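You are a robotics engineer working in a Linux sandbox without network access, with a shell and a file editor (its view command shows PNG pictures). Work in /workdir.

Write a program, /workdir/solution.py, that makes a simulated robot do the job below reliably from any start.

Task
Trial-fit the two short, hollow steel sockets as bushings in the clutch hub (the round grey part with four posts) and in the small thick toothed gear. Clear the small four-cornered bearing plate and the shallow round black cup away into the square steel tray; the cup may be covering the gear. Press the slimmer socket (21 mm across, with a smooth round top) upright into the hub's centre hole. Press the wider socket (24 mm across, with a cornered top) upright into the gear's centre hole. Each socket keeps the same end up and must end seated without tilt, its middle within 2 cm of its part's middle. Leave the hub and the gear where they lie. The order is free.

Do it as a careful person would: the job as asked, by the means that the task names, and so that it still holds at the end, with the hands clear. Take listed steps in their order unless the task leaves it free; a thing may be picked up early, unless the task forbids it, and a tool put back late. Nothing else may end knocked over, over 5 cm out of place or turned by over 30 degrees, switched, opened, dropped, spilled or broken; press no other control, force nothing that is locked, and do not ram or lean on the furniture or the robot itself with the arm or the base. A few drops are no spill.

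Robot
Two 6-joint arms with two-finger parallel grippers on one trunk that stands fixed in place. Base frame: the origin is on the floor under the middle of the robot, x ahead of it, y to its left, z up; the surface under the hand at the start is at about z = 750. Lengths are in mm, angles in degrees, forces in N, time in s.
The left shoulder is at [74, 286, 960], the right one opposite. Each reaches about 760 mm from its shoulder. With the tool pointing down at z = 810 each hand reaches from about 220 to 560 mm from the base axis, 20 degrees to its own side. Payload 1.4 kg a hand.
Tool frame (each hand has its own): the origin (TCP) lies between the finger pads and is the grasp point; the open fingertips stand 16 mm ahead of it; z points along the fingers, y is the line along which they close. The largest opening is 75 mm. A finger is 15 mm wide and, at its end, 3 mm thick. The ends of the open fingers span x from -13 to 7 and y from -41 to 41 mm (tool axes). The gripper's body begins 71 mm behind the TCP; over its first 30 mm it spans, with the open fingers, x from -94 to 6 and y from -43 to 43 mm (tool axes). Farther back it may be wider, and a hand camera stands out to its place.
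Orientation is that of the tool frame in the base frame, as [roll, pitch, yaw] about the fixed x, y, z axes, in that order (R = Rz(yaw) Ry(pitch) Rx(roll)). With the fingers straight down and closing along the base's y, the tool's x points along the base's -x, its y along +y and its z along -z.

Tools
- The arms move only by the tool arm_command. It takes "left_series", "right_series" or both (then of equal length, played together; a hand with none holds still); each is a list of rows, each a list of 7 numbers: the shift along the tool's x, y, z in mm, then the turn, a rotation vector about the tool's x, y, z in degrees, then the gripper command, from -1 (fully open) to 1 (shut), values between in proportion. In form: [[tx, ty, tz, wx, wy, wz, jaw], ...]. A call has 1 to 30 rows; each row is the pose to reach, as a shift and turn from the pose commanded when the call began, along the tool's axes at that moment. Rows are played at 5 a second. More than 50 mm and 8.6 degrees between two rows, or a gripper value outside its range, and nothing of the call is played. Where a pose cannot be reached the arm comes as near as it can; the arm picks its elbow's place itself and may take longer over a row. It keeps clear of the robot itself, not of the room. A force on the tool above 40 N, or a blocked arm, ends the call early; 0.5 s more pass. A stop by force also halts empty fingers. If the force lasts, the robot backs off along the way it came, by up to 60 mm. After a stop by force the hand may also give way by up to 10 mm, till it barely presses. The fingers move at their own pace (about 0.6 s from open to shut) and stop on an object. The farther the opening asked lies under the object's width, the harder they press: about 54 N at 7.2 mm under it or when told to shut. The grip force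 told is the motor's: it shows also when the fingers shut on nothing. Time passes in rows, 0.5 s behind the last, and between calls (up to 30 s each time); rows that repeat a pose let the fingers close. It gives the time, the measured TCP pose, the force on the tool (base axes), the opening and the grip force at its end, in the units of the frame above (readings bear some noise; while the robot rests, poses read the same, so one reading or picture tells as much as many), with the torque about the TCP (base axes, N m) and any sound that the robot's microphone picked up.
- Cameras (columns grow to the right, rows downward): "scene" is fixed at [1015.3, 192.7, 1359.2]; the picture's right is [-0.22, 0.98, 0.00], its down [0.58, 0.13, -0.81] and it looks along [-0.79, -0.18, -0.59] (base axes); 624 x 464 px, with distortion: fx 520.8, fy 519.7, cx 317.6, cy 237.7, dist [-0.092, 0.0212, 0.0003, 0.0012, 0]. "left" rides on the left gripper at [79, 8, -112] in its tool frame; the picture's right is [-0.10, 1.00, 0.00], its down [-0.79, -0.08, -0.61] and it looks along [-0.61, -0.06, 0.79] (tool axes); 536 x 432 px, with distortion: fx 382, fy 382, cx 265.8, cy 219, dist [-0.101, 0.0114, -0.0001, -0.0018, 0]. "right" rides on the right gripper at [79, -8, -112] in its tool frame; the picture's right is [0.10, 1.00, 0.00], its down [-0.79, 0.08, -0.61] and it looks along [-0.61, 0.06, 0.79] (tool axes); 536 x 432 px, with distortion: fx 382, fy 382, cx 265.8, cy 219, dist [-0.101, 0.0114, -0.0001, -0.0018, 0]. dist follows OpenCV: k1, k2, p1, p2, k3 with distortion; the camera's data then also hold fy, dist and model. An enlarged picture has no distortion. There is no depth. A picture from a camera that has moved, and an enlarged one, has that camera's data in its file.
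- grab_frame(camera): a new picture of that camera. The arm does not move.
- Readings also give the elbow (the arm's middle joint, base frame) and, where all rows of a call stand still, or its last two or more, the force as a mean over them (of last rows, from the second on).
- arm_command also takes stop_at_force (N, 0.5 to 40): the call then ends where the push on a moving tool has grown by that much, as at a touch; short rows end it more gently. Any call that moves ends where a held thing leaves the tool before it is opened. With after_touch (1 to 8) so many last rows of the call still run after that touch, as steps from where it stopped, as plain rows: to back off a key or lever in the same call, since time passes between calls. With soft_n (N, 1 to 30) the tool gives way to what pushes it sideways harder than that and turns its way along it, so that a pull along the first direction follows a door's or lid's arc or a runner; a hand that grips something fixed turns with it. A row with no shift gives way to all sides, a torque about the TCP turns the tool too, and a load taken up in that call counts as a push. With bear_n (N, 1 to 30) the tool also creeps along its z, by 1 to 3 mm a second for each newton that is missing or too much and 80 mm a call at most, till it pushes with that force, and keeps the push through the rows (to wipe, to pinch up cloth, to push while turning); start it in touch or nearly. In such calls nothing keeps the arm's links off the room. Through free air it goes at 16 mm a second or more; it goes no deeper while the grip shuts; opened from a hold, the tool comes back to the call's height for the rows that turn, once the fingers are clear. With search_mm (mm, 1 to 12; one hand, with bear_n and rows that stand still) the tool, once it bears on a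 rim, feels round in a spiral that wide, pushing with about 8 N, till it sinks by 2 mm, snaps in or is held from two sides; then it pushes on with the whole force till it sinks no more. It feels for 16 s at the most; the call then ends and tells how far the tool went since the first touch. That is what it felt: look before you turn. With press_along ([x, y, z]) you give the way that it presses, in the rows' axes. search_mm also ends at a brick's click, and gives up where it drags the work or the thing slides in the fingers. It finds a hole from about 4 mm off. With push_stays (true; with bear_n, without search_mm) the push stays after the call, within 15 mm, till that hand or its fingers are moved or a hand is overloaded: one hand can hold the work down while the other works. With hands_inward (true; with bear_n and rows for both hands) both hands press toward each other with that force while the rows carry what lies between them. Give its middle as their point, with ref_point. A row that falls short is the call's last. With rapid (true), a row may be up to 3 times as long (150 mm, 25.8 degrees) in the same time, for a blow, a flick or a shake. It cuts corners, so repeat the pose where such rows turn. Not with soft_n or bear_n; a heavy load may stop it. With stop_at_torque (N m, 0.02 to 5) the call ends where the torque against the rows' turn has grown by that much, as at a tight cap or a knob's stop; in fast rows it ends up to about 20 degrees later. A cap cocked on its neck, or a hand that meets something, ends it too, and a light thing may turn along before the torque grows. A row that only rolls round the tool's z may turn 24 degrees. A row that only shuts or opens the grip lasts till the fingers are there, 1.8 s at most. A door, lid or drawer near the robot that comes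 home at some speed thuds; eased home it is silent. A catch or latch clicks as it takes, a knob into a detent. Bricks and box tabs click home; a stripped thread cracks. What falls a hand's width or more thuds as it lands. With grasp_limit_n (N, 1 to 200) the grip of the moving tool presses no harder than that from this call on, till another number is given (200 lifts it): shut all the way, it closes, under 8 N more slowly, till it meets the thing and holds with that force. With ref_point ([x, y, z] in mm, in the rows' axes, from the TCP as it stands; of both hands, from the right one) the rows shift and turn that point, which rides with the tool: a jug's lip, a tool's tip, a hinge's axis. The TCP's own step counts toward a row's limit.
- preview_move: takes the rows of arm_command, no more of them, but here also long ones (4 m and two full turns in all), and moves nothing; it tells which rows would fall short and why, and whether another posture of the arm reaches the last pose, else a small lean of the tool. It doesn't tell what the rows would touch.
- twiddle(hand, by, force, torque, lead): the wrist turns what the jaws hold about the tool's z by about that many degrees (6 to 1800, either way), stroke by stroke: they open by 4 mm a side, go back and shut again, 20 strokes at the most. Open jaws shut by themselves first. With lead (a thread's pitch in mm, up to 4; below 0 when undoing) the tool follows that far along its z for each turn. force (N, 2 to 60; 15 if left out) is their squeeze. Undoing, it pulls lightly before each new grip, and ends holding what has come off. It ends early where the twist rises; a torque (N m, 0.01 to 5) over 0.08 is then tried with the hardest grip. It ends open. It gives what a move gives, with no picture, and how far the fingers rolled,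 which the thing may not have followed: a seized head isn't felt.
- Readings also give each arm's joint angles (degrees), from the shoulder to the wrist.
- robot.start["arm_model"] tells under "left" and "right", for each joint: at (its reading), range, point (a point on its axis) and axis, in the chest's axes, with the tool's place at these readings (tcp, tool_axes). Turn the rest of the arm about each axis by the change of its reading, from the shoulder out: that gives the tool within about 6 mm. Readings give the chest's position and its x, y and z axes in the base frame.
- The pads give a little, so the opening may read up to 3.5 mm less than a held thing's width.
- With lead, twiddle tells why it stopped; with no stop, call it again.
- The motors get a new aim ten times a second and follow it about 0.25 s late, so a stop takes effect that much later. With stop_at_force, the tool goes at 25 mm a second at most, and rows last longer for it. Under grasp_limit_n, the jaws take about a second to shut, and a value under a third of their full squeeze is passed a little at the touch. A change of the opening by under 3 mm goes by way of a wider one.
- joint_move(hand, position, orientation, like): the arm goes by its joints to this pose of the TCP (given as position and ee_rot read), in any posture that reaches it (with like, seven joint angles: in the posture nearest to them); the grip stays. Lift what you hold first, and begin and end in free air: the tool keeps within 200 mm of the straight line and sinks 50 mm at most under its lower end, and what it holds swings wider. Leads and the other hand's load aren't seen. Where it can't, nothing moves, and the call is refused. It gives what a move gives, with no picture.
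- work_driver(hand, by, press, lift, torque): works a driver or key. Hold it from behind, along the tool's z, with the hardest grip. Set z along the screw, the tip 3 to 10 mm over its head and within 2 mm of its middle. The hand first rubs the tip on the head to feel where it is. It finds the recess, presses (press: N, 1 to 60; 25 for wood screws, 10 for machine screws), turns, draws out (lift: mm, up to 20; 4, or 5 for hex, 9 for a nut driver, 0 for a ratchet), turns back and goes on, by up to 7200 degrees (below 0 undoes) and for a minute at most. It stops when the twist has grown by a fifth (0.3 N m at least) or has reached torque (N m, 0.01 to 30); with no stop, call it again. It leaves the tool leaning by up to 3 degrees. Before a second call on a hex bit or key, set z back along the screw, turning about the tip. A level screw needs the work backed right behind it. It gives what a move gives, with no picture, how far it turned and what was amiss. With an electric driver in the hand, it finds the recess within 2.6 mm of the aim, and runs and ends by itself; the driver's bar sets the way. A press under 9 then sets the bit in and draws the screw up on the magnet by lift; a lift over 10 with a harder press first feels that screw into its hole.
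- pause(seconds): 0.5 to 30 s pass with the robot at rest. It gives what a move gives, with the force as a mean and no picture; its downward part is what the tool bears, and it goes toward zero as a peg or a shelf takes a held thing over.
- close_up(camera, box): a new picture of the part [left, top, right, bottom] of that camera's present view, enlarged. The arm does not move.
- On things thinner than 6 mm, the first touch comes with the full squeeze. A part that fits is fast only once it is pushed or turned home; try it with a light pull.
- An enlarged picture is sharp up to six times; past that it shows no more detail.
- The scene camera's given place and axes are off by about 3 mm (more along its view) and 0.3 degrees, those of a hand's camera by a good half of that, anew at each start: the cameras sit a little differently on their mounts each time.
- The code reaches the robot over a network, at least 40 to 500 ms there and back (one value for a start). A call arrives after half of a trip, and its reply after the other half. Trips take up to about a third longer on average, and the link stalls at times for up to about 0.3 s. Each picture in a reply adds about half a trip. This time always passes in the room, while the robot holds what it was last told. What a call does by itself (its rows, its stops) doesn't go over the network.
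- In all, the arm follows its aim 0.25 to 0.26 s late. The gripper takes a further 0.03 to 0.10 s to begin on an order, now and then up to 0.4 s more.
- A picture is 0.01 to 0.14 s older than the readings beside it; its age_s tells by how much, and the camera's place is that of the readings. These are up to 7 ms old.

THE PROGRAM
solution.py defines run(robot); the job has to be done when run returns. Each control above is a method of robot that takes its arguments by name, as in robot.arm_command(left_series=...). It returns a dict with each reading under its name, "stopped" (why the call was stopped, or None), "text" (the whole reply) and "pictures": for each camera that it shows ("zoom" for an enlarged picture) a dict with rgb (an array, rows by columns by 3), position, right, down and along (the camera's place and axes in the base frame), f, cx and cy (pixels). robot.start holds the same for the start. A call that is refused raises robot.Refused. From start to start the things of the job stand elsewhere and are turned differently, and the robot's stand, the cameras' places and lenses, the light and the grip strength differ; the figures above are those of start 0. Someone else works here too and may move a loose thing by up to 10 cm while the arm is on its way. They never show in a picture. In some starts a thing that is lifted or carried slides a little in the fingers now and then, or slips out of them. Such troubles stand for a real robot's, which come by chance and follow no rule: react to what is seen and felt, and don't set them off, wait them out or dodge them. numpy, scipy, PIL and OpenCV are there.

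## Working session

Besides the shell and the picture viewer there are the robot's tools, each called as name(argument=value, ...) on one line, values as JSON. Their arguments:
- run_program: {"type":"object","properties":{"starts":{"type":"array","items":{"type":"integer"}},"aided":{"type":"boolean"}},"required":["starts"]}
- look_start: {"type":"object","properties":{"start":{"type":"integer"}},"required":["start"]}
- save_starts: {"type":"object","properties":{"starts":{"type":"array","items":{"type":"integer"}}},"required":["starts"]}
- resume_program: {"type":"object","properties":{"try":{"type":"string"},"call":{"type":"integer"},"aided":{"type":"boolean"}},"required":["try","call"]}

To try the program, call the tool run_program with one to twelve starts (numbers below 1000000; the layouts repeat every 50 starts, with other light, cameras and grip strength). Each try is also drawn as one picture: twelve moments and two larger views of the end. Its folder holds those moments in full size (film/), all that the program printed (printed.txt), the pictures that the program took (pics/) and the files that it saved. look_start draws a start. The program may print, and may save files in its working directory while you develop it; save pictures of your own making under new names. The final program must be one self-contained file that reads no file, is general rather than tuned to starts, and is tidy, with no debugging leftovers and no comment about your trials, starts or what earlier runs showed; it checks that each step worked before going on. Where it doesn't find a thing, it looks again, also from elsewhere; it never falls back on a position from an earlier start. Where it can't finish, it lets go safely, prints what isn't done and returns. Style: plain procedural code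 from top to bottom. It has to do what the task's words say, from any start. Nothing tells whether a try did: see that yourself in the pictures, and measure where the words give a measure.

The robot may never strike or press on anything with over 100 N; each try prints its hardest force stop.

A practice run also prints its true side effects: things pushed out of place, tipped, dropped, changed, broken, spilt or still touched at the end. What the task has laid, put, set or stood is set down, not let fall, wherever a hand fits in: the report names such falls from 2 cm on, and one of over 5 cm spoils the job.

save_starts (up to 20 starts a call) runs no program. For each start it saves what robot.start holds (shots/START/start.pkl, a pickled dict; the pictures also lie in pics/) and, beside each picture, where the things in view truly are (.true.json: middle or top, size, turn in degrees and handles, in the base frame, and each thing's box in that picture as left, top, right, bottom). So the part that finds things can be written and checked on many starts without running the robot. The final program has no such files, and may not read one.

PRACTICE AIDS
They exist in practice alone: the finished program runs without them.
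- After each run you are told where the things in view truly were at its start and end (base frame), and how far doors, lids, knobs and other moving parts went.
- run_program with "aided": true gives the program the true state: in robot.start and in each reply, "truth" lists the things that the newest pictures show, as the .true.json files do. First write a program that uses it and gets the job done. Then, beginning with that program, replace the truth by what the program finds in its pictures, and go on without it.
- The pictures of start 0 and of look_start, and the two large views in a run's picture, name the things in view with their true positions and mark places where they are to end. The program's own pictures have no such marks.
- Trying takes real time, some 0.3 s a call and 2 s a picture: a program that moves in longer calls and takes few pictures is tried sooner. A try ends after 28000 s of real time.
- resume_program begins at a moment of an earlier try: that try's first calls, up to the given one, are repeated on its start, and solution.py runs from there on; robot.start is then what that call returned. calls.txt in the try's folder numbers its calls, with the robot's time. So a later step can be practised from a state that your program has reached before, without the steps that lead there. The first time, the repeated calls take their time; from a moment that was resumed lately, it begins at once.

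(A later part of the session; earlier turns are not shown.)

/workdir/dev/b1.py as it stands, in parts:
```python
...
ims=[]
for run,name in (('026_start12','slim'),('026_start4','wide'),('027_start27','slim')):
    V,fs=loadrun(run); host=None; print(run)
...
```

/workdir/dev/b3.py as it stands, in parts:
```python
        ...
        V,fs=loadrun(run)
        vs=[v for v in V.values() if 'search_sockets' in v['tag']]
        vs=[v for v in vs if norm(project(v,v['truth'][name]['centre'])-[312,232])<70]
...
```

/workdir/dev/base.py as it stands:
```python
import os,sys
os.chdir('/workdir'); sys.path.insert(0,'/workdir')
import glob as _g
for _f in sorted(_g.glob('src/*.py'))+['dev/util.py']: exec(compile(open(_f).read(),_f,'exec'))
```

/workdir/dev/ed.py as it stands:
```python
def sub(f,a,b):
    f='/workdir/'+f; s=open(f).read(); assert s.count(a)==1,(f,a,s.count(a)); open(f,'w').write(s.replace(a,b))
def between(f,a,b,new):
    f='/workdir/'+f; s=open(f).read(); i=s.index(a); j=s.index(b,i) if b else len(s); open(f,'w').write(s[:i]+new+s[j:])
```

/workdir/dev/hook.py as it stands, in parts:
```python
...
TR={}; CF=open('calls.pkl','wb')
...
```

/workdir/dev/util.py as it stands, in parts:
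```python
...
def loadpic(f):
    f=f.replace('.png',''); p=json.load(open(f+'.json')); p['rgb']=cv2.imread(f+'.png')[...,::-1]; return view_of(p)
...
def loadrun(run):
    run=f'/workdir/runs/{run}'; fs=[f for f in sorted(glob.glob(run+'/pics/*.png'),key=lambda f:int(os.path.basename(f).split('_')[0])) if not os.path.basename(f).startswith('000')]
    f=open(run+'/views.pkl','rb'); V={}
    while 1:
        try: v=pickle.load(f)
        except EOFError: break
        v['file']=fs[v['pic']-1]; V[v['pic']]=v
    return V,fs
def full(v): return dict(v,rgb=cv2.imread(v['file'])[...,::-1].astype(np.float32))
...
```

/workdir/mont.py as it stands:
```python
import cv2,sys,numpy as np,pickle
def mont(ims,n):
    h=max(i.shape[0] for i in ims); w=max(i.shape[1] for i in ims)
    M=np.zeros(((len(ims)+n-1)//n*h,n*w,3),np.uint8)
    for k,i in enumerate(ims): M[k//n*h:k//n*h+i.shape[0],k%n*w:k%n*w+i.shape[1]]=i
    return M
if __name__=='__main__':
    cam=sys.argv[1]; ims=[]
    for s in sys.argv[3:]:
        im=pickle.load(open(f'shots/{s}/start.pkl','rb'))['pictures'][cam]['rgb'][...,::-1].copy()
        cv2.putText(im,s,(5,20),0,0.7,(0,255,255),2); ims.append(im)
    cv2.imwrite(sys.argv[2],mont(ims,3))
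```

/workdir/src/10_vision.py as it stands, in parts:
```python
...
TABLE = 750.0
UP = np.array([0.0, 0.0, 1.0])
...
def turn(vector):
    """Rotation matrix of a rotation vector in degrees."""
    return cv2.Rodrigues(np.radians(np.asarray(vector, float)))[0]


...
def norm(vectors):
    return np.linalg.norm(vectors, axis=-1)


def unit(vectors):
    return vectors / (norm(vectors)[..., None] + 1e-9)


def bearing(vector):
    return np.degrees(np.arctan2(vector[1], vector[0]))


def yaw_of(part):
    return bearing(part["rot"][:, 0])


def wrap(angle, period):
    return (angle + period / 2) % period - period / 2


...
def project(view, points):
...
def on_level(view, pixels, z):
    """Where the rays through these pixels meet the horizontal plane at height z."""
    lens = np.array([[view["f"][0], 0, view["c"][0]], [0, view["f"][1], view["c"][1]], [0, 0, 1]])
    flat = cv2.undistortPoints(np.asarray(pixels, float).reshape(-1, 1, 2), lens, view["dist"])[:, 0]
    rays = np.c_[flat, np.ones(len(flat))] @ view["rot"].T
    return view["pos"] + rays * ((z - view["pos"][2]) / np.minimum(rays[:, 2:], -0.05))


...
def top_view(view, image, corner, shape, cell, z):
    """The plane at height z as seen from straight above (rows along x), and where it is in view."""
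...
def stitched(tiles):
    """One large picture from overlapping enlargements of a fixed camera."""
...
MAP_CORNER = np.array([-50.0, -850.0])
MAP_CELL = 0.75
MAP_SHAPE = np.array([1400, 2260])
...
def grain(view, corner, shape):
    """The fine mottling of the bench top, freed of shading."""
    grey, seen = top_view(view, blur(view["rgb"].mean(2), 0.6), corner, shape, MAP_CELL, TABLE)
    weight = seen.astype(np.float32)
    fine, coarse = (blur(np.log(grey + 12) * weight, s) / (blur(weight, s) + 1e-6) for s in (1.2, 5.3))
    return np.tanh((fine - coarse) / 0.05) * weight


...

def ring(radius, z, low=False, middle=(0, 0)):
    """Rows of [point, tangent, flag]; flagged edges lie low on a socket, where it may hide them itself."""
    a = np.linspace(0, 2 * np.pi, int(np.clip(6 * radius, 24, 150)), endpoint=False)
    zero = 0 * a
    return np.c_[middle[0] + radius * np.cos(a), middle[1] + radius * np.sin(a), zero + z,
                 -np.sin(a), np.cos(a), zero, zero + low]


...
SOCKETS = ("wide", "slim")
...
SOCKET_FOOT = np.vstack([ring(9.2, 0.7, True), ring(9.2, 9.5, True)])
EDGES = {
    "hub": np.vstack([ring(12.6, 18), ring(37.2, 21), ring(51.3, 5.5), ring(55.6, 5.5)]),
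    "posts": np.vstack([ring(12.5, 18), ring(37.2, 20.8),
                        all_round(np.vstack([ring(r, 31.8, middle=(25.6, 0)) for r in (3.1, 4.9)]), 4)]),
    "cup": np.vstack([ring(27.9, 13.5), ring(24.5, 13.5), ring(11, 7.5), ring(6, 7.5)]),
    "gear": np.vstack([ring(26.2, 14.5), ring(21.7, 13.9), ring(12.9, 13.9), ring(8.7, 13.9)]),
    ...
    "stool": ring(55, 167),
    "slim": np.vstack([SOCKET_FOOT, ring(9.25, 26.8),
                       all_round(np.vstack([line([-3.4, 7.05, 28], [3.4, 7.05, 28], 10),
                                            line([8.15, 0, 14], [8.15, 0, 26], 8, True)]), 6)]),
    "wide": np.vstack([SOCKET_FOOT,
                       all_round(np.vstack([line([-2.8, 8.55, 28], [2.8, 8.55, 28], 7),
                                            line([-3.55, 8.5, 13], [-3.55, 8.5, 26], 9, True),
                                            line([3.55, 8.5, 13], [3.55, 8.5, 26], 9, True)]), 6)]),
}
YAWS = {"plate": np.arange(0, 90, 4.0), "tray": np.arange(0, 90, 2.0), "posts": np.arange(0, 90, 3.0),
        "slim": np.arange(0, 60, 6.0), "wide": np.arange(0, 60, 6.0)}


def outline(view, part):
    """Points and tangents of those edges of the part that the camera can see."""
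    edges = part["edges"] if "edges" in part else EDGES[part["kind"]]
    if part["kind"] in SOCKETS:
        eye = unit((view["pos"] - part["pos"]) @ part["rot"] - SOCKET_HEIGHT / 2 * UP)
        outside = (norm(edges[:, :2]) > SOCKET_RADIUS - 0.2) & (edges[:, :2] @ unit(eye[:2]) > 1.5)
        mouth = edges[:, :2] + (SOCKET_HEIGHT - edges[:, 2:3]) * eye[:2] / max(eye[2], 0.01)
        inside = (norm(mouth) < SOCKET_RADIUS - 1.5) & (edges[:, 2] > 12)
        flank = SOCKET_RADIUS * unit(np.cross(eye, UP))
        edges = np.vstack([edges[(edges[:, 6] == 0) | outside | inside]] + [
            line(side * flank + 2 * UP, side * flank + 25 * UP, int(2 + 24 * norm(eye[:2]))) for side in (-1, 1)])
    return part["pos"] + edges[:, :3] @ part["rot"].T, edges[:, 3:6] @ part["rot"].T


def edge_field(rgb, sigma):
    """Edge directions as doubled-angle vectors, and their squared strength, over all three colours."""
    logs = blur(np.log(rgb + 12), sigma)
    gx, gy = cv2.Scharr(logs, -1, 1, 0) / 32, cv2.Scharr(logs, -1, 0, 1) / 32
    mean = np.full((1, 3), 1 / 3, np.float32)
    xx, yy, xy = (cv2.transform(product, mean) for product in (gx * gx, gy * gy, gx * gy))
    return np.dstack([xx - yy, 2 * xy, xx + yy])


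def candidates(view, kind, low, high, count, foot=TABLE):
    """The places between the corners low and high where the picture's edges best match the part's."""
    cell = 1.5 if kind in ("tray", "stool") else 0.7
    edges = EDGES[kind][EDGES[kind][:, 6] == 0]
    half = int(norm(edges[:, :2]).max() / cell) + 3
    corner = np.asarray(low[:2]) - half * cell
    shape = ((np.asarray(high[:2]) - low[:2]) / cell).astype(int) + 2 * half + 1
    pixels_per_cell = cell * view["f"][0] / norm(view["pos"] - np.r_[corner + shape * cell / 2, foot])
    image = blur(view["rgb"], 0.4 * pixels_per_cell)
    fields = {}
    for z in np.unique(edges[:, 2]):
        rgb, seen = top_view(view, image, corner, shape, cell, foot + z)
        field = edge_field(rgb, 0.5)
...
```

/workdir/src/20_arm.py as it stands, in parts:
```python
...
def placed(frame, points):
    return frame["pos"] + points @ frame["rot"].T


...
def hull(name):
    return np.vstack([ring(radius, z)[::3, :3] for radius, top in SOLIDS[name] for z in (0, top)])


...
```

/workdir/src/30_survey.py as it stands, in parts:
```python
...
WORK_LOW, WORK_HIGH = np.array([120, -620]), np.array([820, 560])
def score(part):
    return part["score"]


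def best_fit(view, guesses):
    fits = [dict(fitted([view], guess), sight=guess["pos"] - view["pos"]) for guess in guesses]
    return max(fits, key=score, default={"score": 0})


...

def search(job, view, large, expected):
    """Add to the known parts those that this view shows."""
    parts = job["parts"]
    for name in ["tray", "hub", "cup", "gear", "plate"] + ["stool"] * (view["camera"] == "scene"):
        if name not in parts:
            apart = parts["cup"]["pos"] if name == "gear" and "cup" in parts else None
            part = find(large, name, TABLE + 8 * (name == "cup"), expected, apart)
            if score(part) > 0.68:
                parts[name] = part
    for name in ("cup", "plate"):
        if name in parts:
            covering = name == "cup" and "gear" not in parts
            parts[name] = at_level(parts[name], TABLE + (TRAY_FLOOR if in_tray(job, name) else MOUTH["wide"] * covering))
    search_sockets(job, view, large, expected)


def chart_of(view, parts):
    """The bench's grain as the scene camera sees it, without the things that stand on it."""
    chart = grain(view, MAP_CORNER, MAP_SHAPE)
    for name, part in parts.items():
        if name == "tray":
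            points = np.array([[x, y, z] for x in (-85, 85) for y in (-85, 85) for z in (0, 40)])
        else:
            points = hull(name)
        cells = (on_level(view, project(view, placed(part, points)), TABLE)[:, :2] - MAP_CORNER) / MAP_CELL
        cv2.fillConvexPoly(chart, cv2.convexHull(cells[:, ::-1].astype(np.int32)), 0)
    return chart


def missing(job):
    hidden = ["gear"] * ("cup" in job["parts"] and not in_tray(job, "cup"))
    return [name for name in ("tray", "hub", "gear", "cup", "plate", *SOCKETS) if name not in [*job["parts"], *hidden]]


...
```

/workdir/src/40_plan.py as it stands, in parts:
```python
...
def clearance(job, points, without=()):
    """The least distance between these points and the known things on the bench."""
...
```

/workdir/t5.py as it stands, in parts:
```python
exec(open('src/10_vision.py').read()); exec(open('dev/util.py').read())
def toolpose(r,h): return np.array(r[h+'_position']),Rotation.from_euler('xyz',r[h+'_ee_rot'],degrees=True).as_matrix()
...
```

View /workdir/v/b3.png

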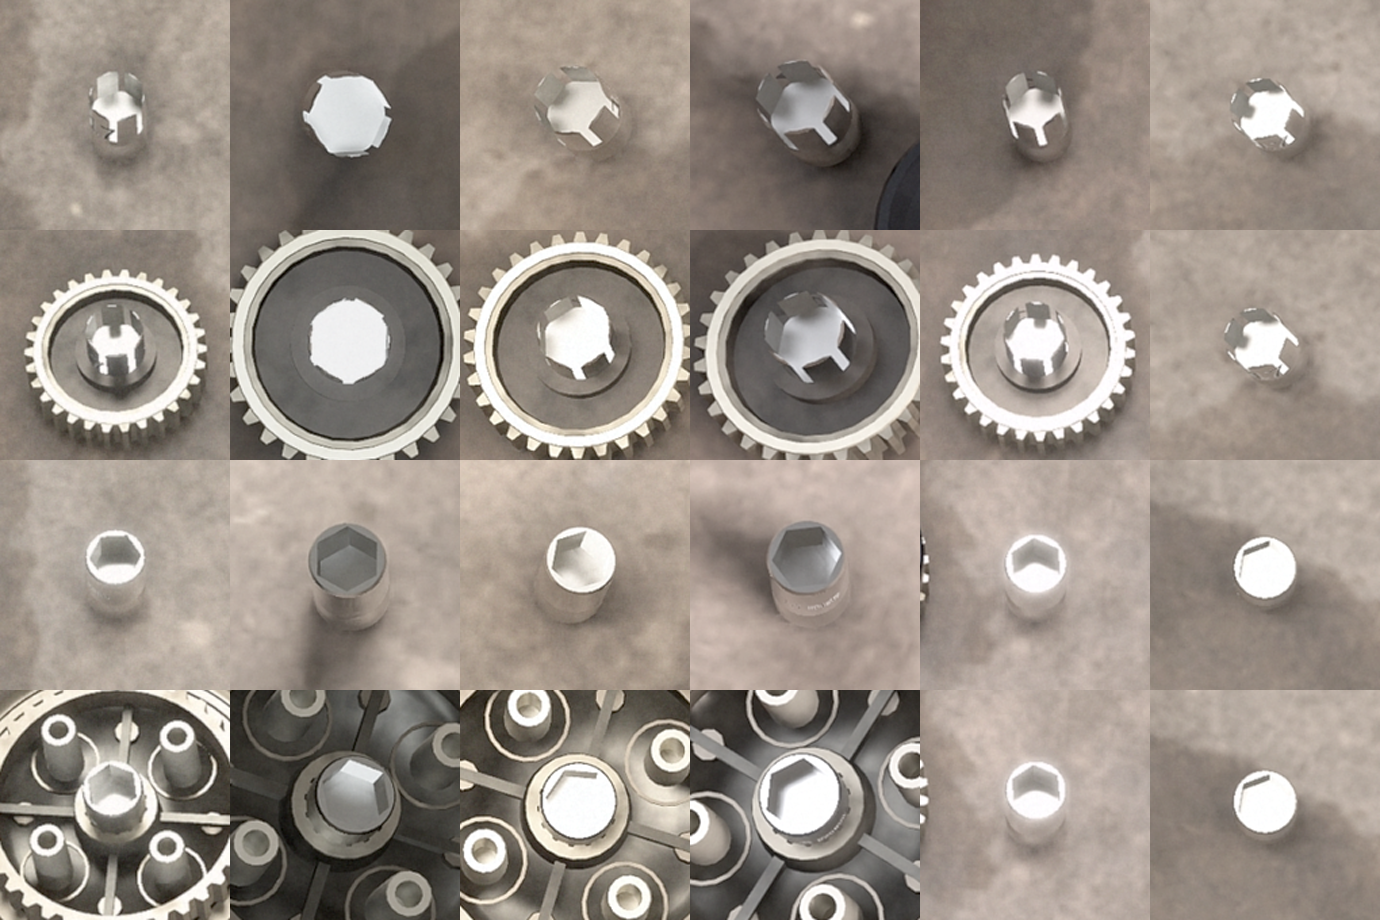

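```bash
cd /workdir && cat >> dev/util.py <<'E'
def crop(v,p,r,size=230):
    im=cv2.imread(v['file']); c=project(v,np.array(p,float)); s=size/2/(r*v['f'][0]/norm(np.array(p)-v['pos']))
    return (255*(cv2.warpAffine(im,np.array([[s,0,size/2-c[0]*s],[0,s,size/2-c[1]*s]]),(size,size),flags=cv2.INTER_CUBIC)/255)**0.7).astype(np.uint8)
E
cat > dev/b4.py <<'E'
exec(open('/workdir/dev/base.py').read())
rows=[]
for name in SOCKETS:
    row=[]
    for run in ('028_start6','028_start7','028_start15','028_start17'):
        V,fs=loadrun(run)
        vs=[v for v in V.values() if 'sighted approach' in v['tag'] and name in v['parts'] and norm(project(v,v['parts'][name]['pos']+14*UP)-[268,216])<50]
        row.append(crop(vs[-1],vs[-1]['parts'][name]['pos']+14*UP,19,340))
    rows.append(np.hstack(row))
row=[]
for run,name in (('028_start20','slim'),('028_start18','slim'),('028_start18','wide'),('028_start22','wide')):
    V,fs=loadrun(run); vs=[v for v in V.values() if 'scene' in v['tag'] and 'mosaic' in v['tag']][-16:]
    p=vs[-1]['truth'][name]['centre']; v=min(vs,key=lambda v:norm(project(v,p)-[312,232])); row.append(crop(v,p,30,340))
rows.append(np.hstack(row))
cv2.imwrite('v/b4.png',np.vstack(rows))
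for s in range(0,40):
    v=loadpic(f'shots/{s}/pics/000_scene'); d=np.array([420,-50,750])-v['pos']; print(s,'el%.0f az%.0f %.2f'%(np.degrees(np.arcsin(-unit(d)[2])),bearing(-d),v['f'][0]/norm(d)),end='; ')
E
python dev/b4.py
```

```text
0 el43 az22 0.59; 1 el76 az88 0.49; 2 el78 az29 0.50; 3 el74 az60 0.46; 4 el80 az-71 0.56; 5 el76 az144 0.44; 6 el67 az89 0.40; 7 el87 az-72 0.54; 8 el80 az52 0.46; 9 el76 az49 0.59; 10 el71 az62 0.52; 11 el73 az26 0.42; 12 el77 az111 0.41; 13 el68 az37 0.49; 14 el74 az170 0.51; 15 el79 az4 0.49; 16 el75 az19 0.49; 17 el72 az54 0.52; 18 el80 az49 0.42; 19 el73 az103 0.42; 20 el77 az100 0.42; 21 el79 az-15 0.50; 22 el77 az-46 0.53; 23 el86 az56 0.48; 24 el75 az59 0.52; 25 el71 az15 0.49; 26 el80 az85 0.48; 27 el76 az-24 0.43; 28 el69 az96 0.50; 29 el79 az8 0.44; 30 el72 az16 0.53; 31 el74 az-15 0.42; 32 el81 az2 0.48; 33 el78 az66 0.44; 34 el77 az62 0.49; 35 el86 az18 0.45; 36 el82 az7 0.47; 37 el82 az73 0.41; 38 el73 az-38 0.48; 39 el66 az78 0.43; 
```

View /workdir/v/b4.png

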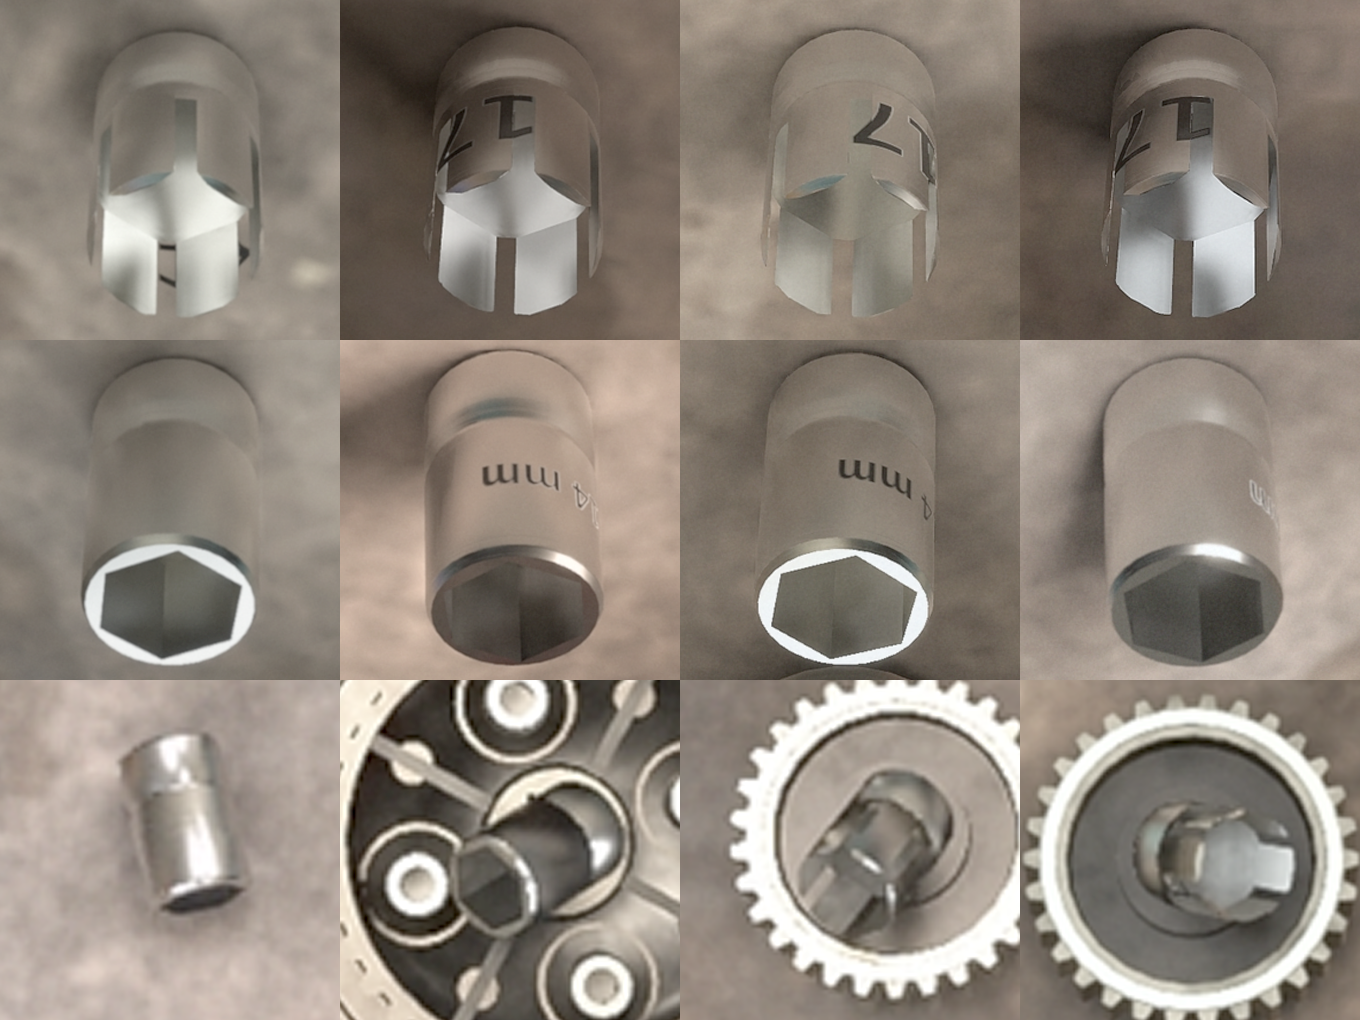

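```bash
cd /workdir && cp -r src src_bak1 && python - <<'E'
exec(open('/workdir/dev/ed.py').read())
between('src/10_vision.py','def ring(','EDGES = {','''def ring(radius, z, middle=(0, 0)):
    """Rows of [point, tangent] along a level circle."""
    a = np.linspace(0, 2 * np.pi, int(np.clip(6 * radius, 24, 150)), endpoint=False)
    return np.c_[middle[0] + radius * np.cos(a), middle[1] + radius * np.sin(a), 0 * a + z, -np.sin(a), np.cos(a), 0 * a]


def line(start, end, count):
    return np.c_[np.linspace(start, end, count), np.tile(unit(np.subtract(end, start).astype(float)), (count, 1))]


def spun(edges, rot):
    return np.c_[edges[:, :3] @ rot.T, edges[:, 3:] @ rot.T]


def all_round(edges, times):
    return np.vstack([spun(edges, turn([0, 0, 360 * k / times])) for k in range(times)])


SOCKETS = ("wide", "slim")
SOCKET_RADIUS, SOCKET_HEIGHT, SOCKET_FLOOR = 9.2, 28.0, 12.5
SOCKET_FOOT = np.vstack([ring(9.2, 0.7), ring(9.2, 9.5)])
''')
between('src/10_vision.py','    "slim": np.vstack([SOCKET_FOOT','YAWS = {','''    "slim": np.vstack([SOCKET_FOOT, ring(9.25, 26.8),
                       all_round(np.vstack([line([-3.4, 7.05, 28], [3.4, 7.05, 28], 10),
                                            line([8.1, 0, 16], [8.1, 0, 26], 5)]), 6)]),
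    "wide": np.vstack([SOCKET_FOOT,
                       all_round(np.vstack([line([-2.8, 8.55, 28], [2.8, 8.55, 28], 7),
                                            line([9.15, -0.7, SOCKET_FLOOR], [9.15, 0.7, SOCKET_FLOOR], 3),
                                            line([-3.55, 8.5, 13], [-3.55, 8.5, 26], 9),
                                            line([3.55, 8.5, 13], [3.55, 8.5, 26], 9)]), 6)]),
}
''')
between('src/10_vision.py','def outline(','def edge_field','''def socket_edges(kind, eye):
    """Those edges of a socket that it does not hide itself, and its two flanks, as seen from that direction."""
    edges, slant = EDGES[kind], max(norm(eye[:2]), 1e-3)
    points, way = edges[:, :3], eye / slant
    ahead = points[:, :2] @ way[:2]
    within = np.sqrt((ahead ** 2 + SOCKET_RADIUS ** 2 - norm(points[:, :2]) ** 2).clip(0)) - ahead
    out = points + within[:, None] * way
    shown = (within < 0.2) & (ahead > 1.5) | (out[:, 2] > SOCKET_HEIGHT + (kind == "slim") * (points[:, 2] < 26.5))
    shown &= (within < 0.2) | (points[:, 2] >= SOCKET_FLOOR)
    if kind == "wide":
        shown |= (abs(wrap(bearing(out.T), 60)) < 5) & (np.minimum(points, out)[:, 2] > SOCKET_FLOOR)
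    shown &= (edges[:, 5] == 0) | (np.arange(len(edges)) * slant % 1 < slant)
    flank = SOCKET_RADIUS * np.cross(way, UP)
    return np.vstack([edges[shown]] + [line(side * flank + 2 * UP, side * flank + 25 * UP, int(2 + 24 * slant))
                                       for side in (-1, 1)])


def outline(view, part):
    """Points and tangents of those edges of the part that the camera can see."""
    if part["kind"] in SOCKETS:
        edges = socket_edges(part["kind"], unit((view["pos"] - part["pos"]) @ part["rot"] - SOCKET_HEIGHT / 2 * UP))
        edges = edges[edges[:, 2] > part.get("sunk", 0)]
    else:
        edges = part["edges"] if "edges" in part else EDGES[part["kind"]]
    return part["pos"] + edges[:, :3] @ part["rot"].T, edges[:, 3:] @ part["rot"].T


''')
sub('src/10_vision.py','''    edges = EDGES[kind][EDGES[kind][:, 6] == 0]
''','''    edges = EDGES[kind][EDGES[kind][:, 2] > 26.5 * (kind in SOCKETS)]
''')
E
cat >> dev/util.py <<'E'
def surveys(run):
    V,fs=loadrun(run); vs=[v for v in V.values() if 'scene' in v['tag'] and 'mosaic' in v['tag']]
    return [vs[i:i+16] for i in range(0,len(vs),16)],V
def true_in_scene(v,name):
    P=v['parts']; TR=v['truth']; N=[n for n in('hub','tray','gear','cup','plate') if n in P and n in TR]
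    M=cv2.estimateAffinePartial2D(np.array([TR[n]['centre'][:2] for n in N]),np.array([P[n]['pos'][:2] for n in N]),method=cv2.RANSAC,ransacReprojThreshold=4)[0]
    return np.r_[M@np.r_[TR[name]['centre'][:2],1],TR[name]['centre'][2]]
def latest_runs(pat='02[1-9]'):
    R={}
    for r in sorted(glob.glob(f'/workdir/runs/{pat}_*')): R[int(r.split('start')[1])]=os.path.basename(r)
    return [R[k] for k in sorted(R)]
E
cat > dev/b5.py <<'E'
exec(open('/workdir/dev/base.py').read())
EDGES['standing']=ring(9.1,27)
for run in latest_runs():
    S,V=surveys(run); large=stitched([full(v) for v in S[0]])
    Z=[v for v in V.values() if 'search_sockets' in v['tag']][:2]
    if len(Z)<2: continue
    job={'parts':{k:p for k,p in Z[0]['parts'].items() if k not in SOCKETS}}; t=time.time()
    C=[c for c in candidates(large,'standing',WORK_LOW,WORK_HIGH,40) if clearance(job,c['pos'][None]-50*UP)>5]
    out=run[9:]; isT=set()
    for name,z in zip(SOCKETS,Z):
        p=true_in_scene(z,name); r=[i for i,c in enumerate(C) if norm((c['pos']-p)[:2])<9]; isT|=set(r)
        out+=' | %s r%s m%.2f'%(name[0],r[:1],C[r[0]]['match'] if r else 0)
        if r:
            q=C[r[0]]['pos']
            for w in (large,full(z)):
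                F=[best_fit(w,candidates(w,k,q-4,q+4,2)+[dict(kind=k,pos=q,rot=turn([0,0,a])) for a in (0,15,30,45)]) for k in SOCKETS]
                out+=' [%.2f %.2f y%d]'%(score(F[0]),score(F[1]),wrap(yaw_of(F[SOCKETS.index(name)])-z['truth'][name]['yaw'],60))
    bad=[c for i,c in enumerate(C) if i not in isT][:6]
    bs=max((score(best_fit(large,candidates(large,k,c['pos']-4,c['pos']+4,2))),k,c['pos'][:2].round()) for c in bad for k in SOCKETS) if bad else (0,'','')
    print(out,'| bad m%.2f s%.2f'%(bad[0]['match'] if bad else 0,bs[0]),bs[1][:1],bs[2],flush=True)
print(time.time()-t)
E
python dev/b5.py
```

```text
Traceback (most recent call last):
  File "/workdir/dev/b5.py", line 19, in <module>
    bs=max((score(best_fit(large,candidates(large,k,c['pos']-4,c['pos']+4,2))),k,c['pos'][:2].round()) for c in bad for k in SOCKETS) if bad else (0,'','')
       ~~~^^^^^^^^^^^^^^^^^^^^^^^^^^^^^^^^^^^^^^^^^^^^^^^^^^^^^^^^^^^^^^^^^^^^^^^^^^^^^^^^^^^^^^^^^^^^^^^^^^^^^^^^^^^^^^^^^^^^^^^^^^^
ValueError: The truth value of an array with more than one element is ambiguous. Use a.any() or a.all()
```

```bash
cd /workdir && sed -i "s/c\['pos'\]\[:2\].round())/c['pos'][:2].astype(int).tolist())/" dev/b5.py && python dev/b5.py
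```

```text
0 | w r[] m0.00 | s r[3] m0.52 [0.58 0.73 y1] [0.67 0.82 y0] | bad m0.65 s0.72 s [677, -132]
1 | w r[] m0.00 | s r[0] m0.95 [0.87 0.83 y-12] [0.83 0.76 y0] | bad m0.66 s0.61 s [716, -11]
2 | w r[] m0.00 | s r[0] m0.77 [0.58 0.75 y-1] [0.66 0.79 y3] | bad m0.70 s0.87 s [638, -26]
3 | w r[] m0.00 | s r[0] m0.82 [0.68 0.81 y2] [0.66 0.79 y0] | bad m0.65 s0.65 s [777, -62]
4 | w r[2] m0.55 [0.79 0.65 y0] [0.83 0.59 y0] | s r[0] m0.86 [0.64 0.77 y2] [0.69 0.75 y2] | bad m0.68 s0.56 s [715, -108]
5 | w r[2] m0.58 [0.76 0.68 y0] [0.72 0.55 y0] | s r[0] m0.86 [0.67 0.82 y1] [0.66 0.79 y3] | bad m0.63 s0.90 s [199, 82]
6 | w r[] m0.00 | s r[0] m0.91 [0.52 0.71 y2] [0.53 0.70 y5] | bad m0.84 s0.69 s [288, 189]
7 | w r[0] m0.76 [0.82 0.70 y0] [0.81 0.61 y0] | s r[1] m0.73 [0.55 0.71 y1] [0.64 0.79 y-1] | bad m0.68 s0.59 s [712, -11]
8 | w r[] m0.00 | s r[0] m0.95 [0.91 0.92 y25] [0.91 0.79 y3] | bad m0.70 s0.64 s [276, -69]
9 | w r[3] m0.55 [0.69 0.61 y0] [0.73 0.52 y0] | s r[] m0.00 | bad m0.66 s0.79 s [739, -29]
10 | w r[] m0.00 | s r[0] m0.75 [0.61 0.80 y-3] [0.57 0.77 y-2] | bad m0.70 s0.75 s [687, -126]
11 | w r[5] m0.61 [0.62 0.62 y0] [0.73 0.49 y0] | s r[7] m0.58 [0.59 0.74 y1] [0.61 0.76 y3] | bad m0.74 s0.83 s [725, -6]
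12 | w r[4] m0.60 [0.58 0.66 y0] [0.73 0.48 y0] | s r[0] m0.84 [0.77 0.82 y6] [0.72 0.71 y7] | bad m0.82 s0.84 s [176, 203]
13 | w r[] m0.00 | s r[0] m0.93 [0.64 0.81 y-3] [0.66 0.78 y4] | bad m0.71 s0.62 s [721, -103]
14 | w r[7] m0.47 [0.63 0.46 y0] [0.69 0.46 y0] | s r[0] m0.87 [0.68 0.81 y1] [0.69 0.79 y-1] | bad m0.58 s0.76 s [695, -130]
15 | w r[] m0.00 | s r[0] m0.88 [0.66 0.81 y0] [0.63 0.76 y1] | bad m0.67 s0.85 s [692, -128]
16 | w r[] m0.00 | s r[2] m0.61 [0.61 0.77 y0] [0.60 0.77 y0] | bad m0.66 s0.80 s [670, -60]
17 | w r[] m0.00 | s r[1] m0.57 [0.65 0.77 y1] [0.66 0.77 y0] | bad m0.65 s0.64 s [677, -53]
18 | w r[6] m0.53 [0.57 0.58 y0] [0.62 0.43 y0] | s r[0] m0.93 [0.85 0.87 y-4] [0.81 0.77 y6] | bad m0.65 s0.80 s [738, -22]
19 | w r[5] m0.50 [0.58 0.57 y0] [0.60 0.45 y0] | s r[0] m0.92 [0.70 0.82 y5] [0.69 0.76 y-3] | bad m0.63 s0.60 s [710, -5]
20 | w r[] m0.00 | s r[0] m0.84 [0.54 0.73 y7] [0.52 0.66 y-8] | bad m0.52 s0.57 s [712, -108]
21 | w r[5] m0.56 [0.64 0.54 y0] [0.68 0.50 y0] | s r[] m0.00 | bad m0.68 s0.83 s [743, -131]
22 | w r[] m0.00 | s r[0] m0.73 [0.54 0.74 y-7] [0.56 0.81 y2] | bad m0.66 s0.82 s [692, -28]
23 | w r[4] m0.58 [0.65 0.66 y-3] [0.69 0.50 y0] | s r[0] m0.91 [0.89 0.88 y-14] [0.89 0.83 y-8] | bad m0.64 s0.77 s [738, -83]
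24 | w r[] m0.00 | s r[1] m0.62 [0.64 0.80 y2] [0.68 0.79 y-1] | bad m0.68 s0.64 s [672, -107]
26 | w r[4] m0.64 [0.73 0.72 y0] [0.72 0.57 y0] | s r[0] m0.92 [0.73 0.82 y9] [0.73 0.76 y0] | bad m0.69 s0.64 s [626, -58]
27 | w r[3] m0.57 [0.66 0.62 y0] [0.72 0.52 y0] | s r[2] m0.62 [0.65 0.76 y6] [0.64 0.75 y0] | bad m0.68 s0.81 w [745, -125]
28 | w r[] m0.00 | s r[0] m0.89 [0.68 0.77 y-5] [0.70 0.75 y0] | bad m0.62 s0.54 s [717, -50]
29 | w r[2] m0.63 [0.70 0.62 y0] [0.71 0.49 y0] | s r[1] m0.64 [0.62 0.80 y2] [0.59 0.74 y2] | bad m0.65 s0.81 s [743, -123]
31 | w r[] m0.00 | s r[0] m0.78 [0.58 0.74 y4] [0.60 0.75 y3] | bad m0.72 s0.84 s [675, -54]
1.5310931205749512
```

```bash
cd /workdir && cat > dev/b6.py <<'E'
exec(open('/workdir/dev/base.py').read())
rows=[]
for run in ('028_start9','026_start12','027_start21'):
    S,V=surveys(run); large=stitched([full(v) for v in S[0]])
    cell=0.7; shape=((WORK_HIGH-WORK_LOW)/cell).astype(int)
    rgb,seen=top_view(large,large['rgb'],WORK_LOW,shape,cell,TABLE+14)
    g=np.sqrt(edge_field(rgb,0.6)[...,2])
    a=(255*(rgb[...,::-1]*seen[...,None]/255)**0.7).astype(np.uint8); b=np.dstack([(g*2500).clip(0,255).astype(np.uint8)]*3)
    rows.append(cv2.resize(np.hstack([a,b]),None,fx=0.45,fy=0.45,interpolation=cv2.INTER_AREA)); print(np.median(g))
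cv2.imwrite('v/b6.png',np.vstack(rows))
E
python dev/b6.py
```

```text
0.009870205
0.0130790435
0.009464195
```

View /workdir/v/b6.png

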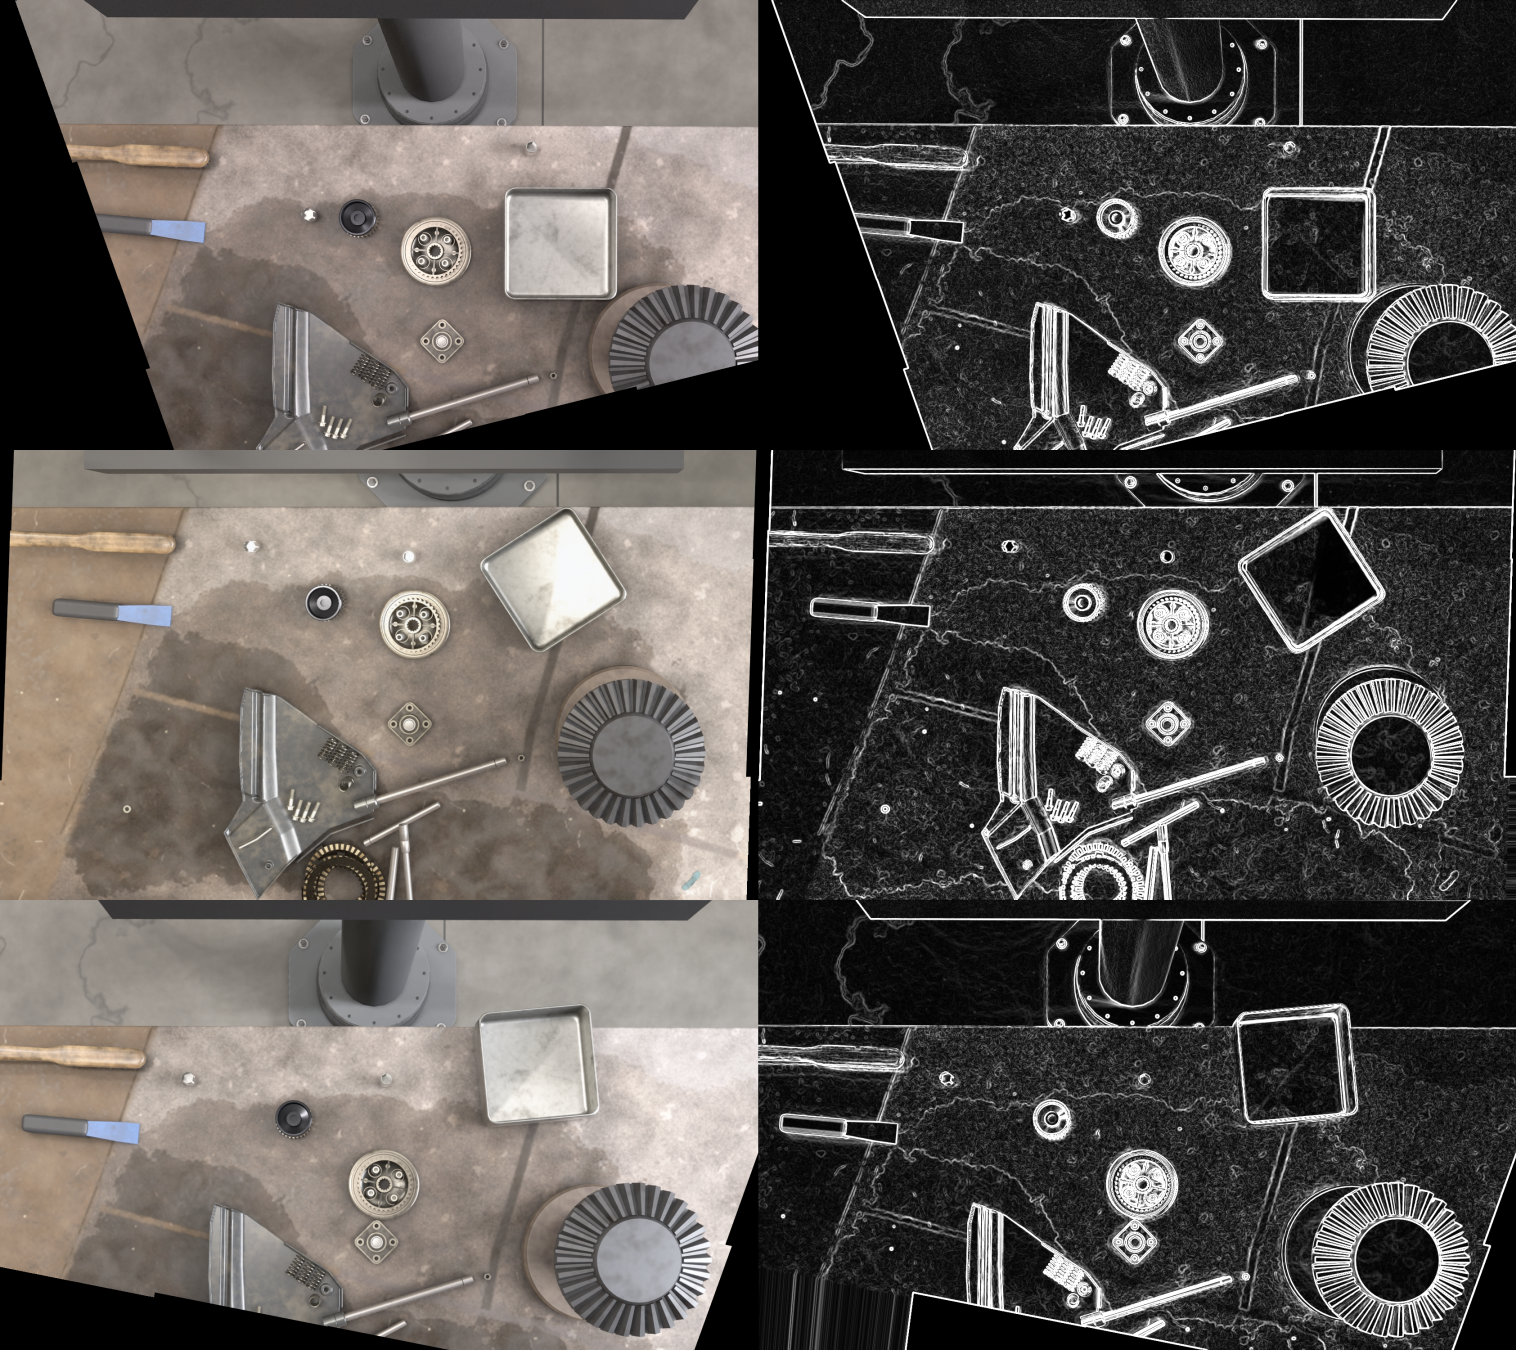

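```bash
cd /workdir && python - <<'E'
exec(open('/workdir/dev/ed.py').read())
between('src/30_survey.py','def chart_of(','def missing','''def chart_of(view, parts):
    """The bench's grain as the scene camera sees it, without the things that stand on it."""
    return grain(view, MAP_CORNER, MAP_SHAPE) * uncovered(view, parts, MAP_CORNER, MAP_SHAPE, MAP_CELL, TABLE)


''')
sub('src/30_survey.py','def search(job','''def uncovered(view, parts, corner, shape, cell, z):
    """Where a top view of the plane at height z shows none of these parts."""
    free = np.ones(shape, np.float32)
    for name, part in parts.items():
        if name == "tray":
            points = np.array([[x, y, top] for x in (-87, 87) for y in (-87, 87) for top in (0, 40)])
        else:
            points = hull(name) * [1.06, 1.06, 1]
        cells = (on_level(view, project(view, placed(part, points)), z)[:, :2] - corner) / cell
        cv2.fillConvexPoly(free, cv2.convexHull(cells[:, ::-1].astype(np.int32)), 0)
    return free


def small_things(view, parts, count):
    """Places where something of a socket's size stands out alone on the bench, and how clearly it does."""
    cell, z = 0.7, TABLE + 20
    shape = ((WORK_HIGH - WORK_LOW) / cell).astype(int)
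    rgb, seen = top_view(view, view["rgb"], WORK_LOW, shape, cell, z)
    power = edge_field(rgb, 0.6)[..., 2]
    free = seen * uncovered(view, parts, WORK_LOW, shape, cell, z)
    strong = power / (power + 12 * np.median(power[seen]) + 1e-6)
    edge_rows = np.flatnonzero((cv2.dilate(strong * seen, np.ones((7, 1))) > 0.7)[:450, 400:1400].mean(1) > 0.6)
    free[:max(edge_rows, default=0)] = 0
    log('  bench edge', WORK_LOW[0] + cell * max(edge_rows, default=0))
    radii = cell * norm(np.dstack(np.mgrid[-40:41, -40:41]))
    disc, band = (area / np.float32(area.sum()) for area in ((radii > 4) & (radii < 12), (radii > 19) & (radii < 28)))
    inner, outer, room = (cv2.filter2D(image, -1, kernel) for image, kernel in
                          ((strong * free, disc), (strong * free, band), (free, band)))
    contrast = inner - 1.3 * (outer + 0.02) / (room + 0.02)
    found = []
    for _ in range(count):
        _, best, _, (j, i) = cv2.minMaxLoc(contrast)
        found.append((np.r_[WORK_LOW + cell * np.array([i, j]), z], best))
        cv2.circle(contrast, (j, i), 30, -1, -1)
    return found


def search(job''')
E
cat > dev/b5.py <<'E'
exec(open('/workdir/dev/base.py').read())
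def log(*a): print('e%d'%a[1],end=' ')
for run in latest_runs():
    S,V=surveys(run); large=stitched([full(v) for v in S[0]])
    Z=[v for v in V.values() if 'search_sockets' in v['tag']][:2]
    if len(Z)<2: continue
    parts={k:p for k,p in Z[0]['parts'].items() if k not in SOCKETS}; t=time.time()
    B=small_things(large,parts,5); out=run[9:]+' gx%d'%Z[0]['truth']['gear']['centre'][0]
    for p,c in B:
        d={n:norm((true_in_scene(Z[0],n)-p)[:2]) for n in SOCKETS}; n=min(d,key=d.get)
        out+=' | %s %.2f'%('%s(%.0f)'%(n.upper(),d[n]) if d[n]<12 else '%d,%d'%tuple(p[:2]),c)
    print(out,flush=True)
print(time.time()-t)
E
python dev/b5.py
```

```text
e120 0 gx410 | WIDE(10) 0.43 | SLIM(9) 0.38 | 641,-158 0.34 | 734,-173 0.33 | 663,110 0.30
e313 1 gx460 | WIDE(2) 0.38 | 772,96 0.36 | SLIM(1) 0.33 | 819,-216 0.32 | 702,200 0.31
e222 2 gx360 | SLIM(2) 0.37 | 594,-57 0.37 | 547,-592 0.35 | 610,206 0.33 | 510,-588 0.32
e372 3 gx510 | SLIM(1) 0.36 | WIDE(1) 0.34 | 797,-88 0.30 | 748,-115 0.30 | 654,-218 0.24
e313 4 gx460 | SLIM(0) 0.40 | 773,-1 0.37 | 701,102 0.33 | 819,-76 0.32 | 778,-182 0.30
e120 5 gx247 | 197,81 0.45 | 614,-311 0.40 | 591,-435 0.36 | WIDE(1) 0.35 | 477,-508 0.34
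e311 6 gx460 | SLIM(2) 0.37 | 771,24 0.36 | 818,-56 0.33 | 737,-114 0.33 | 703,127 0.33
e313 7 gx460 | 769,94 0.38 | SLIM(1) 0.34 | 701,196 0.33 | 819,11 0.32 | WIDE(2) 0.32
e362 8 gx510 | 819,58 0.49 | 653,-620 0.42 | 819,-125 0.40 | WIDE(1) 0.35 | 750,160 0.35
e319 9 gx460 | WIDE(2) 0.41 | SLIM(2) 0.35 | 694,-60 0.35 | 708,205 0.34 | 819,-210 0.33
e269 10 gx410 | 819,-249 0.35 | 733,-179 0.34 | 689,-129 0.34 | 641,-153 0.33 | SLIM(5) 0.32
e321 11 gx460 | WIDE(1) 0.49 | 780,101 0.41 | 788,-84 0.40 | 694,-58 0.38 | 741,-27 0.38
e212 12 gx360 | 673,52 0.36 | WIDE(0) 0.36 | 605,157 0.33 | SLIM(1) 0.32 | 591,-109 0.32
e320 13 gx460 | SLIM(1) 0.46 | 785,-180 0.37 | 708,110 0.35 | 692,-155 0.34 | 738,-127 0.30
e262 14 gx410 | 652,103 0.40 | WIDE(1) 0.37 | SLIM(1) 0.36 | 724,-3 0.36 | 696,-132 0.35
e274 15 gx410 | SLIM(1) 0.36 | 664,104 0.36 | 647,-160 0.34 | WIDE(3) 0.33 | 695,-127 0.29
e267 16 gx410 | 724,47 0.36 | SLIM(1) 0.35 | 639,-111 0.35 | 295,-618 0.33 | 725,-134 0.32
e277 17 gx410 | SLIM(1) 0.39 | WIDE(6) 0.37 | 648,-106 0.31 | 738,-131 0.30 | 695,-79 0.25
e316 18 gx460 | WIDE(1) 0.38 | 819,-202 0.36 | 776,105 0.36 | 707,210 0.35 | 580,-595 0.35
e311 19 gx460 | WIDE(2) 0.48 | SLIM(1) 0.43 | 819,-211 0.38 | 768,102 0.34 | 740,-31 0.34
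e313 20 gx460 | WIDE(4) 0.48 | 819,-315 0.39 | 818,-81 0.35 | 702,103 0.35 | SLIM(1) 0.34
e320 21 gx460 | WIDE(1) 0.36 | 783,-8 0.35 | 696,-162 0.34 | 710,99 0.31 | SLIM(2) 0.28
e275 22 gx410 | 733,96 0.39 | 665,199 0.35 | 556,-172 0.32 | 646,-57 0.29 | 792,63 0.29
e315 23 gx460 | 358,-620 0.41 | WIDE(1) 0.37 | 691,-114 0.34 | 819,-29 0.34 | 705,150 0.33
e272 24 gx410 | 819,-256 0.45 | SLIM(2) 0.37 | WIDE(2) 0.34 | 644,-160 0.33 | 733,-186 0.29
e222 26 gx360 | 682,52 0.39 | WIDE(1) 0.38 | 261,-620 0.37 | 598,-109 0.36 | 612,157 0.35
e325 27 gx460 | 782,-1 0.40 | 803,-36 0.36 | 714,102 0.34 | 780,558 0.29 | 698,-157 0.29
e318 28 gx460 | WIDE(5) 0.39 | SLIM(1) 0.39 | 705,158 0.35 | 745,-81 0.34 | 774,54 0.33
e322 29 gx460 | 778,5 0.35 | 697,-153 0.33 | 800,-36 0.33 | 743,-122 0.28 | 766,-200 0.28
e272 31 gx410 | SLIM(2) 0.42 | 690,-70 0.41 | 662,155 0.39 | 731,52 0.39 | 647,-104 0.36
0.2548553943634033
```

```bash
cd /workdir && sed -i "s/('028_start9','026_start12','027_start21')/('026_start5','027_start0','029_start22')/; s/0.45/0.4/g" dev/b6.py && python dev/b6.py
```

```text
0.012838771
0.010079451
0.007578275
```

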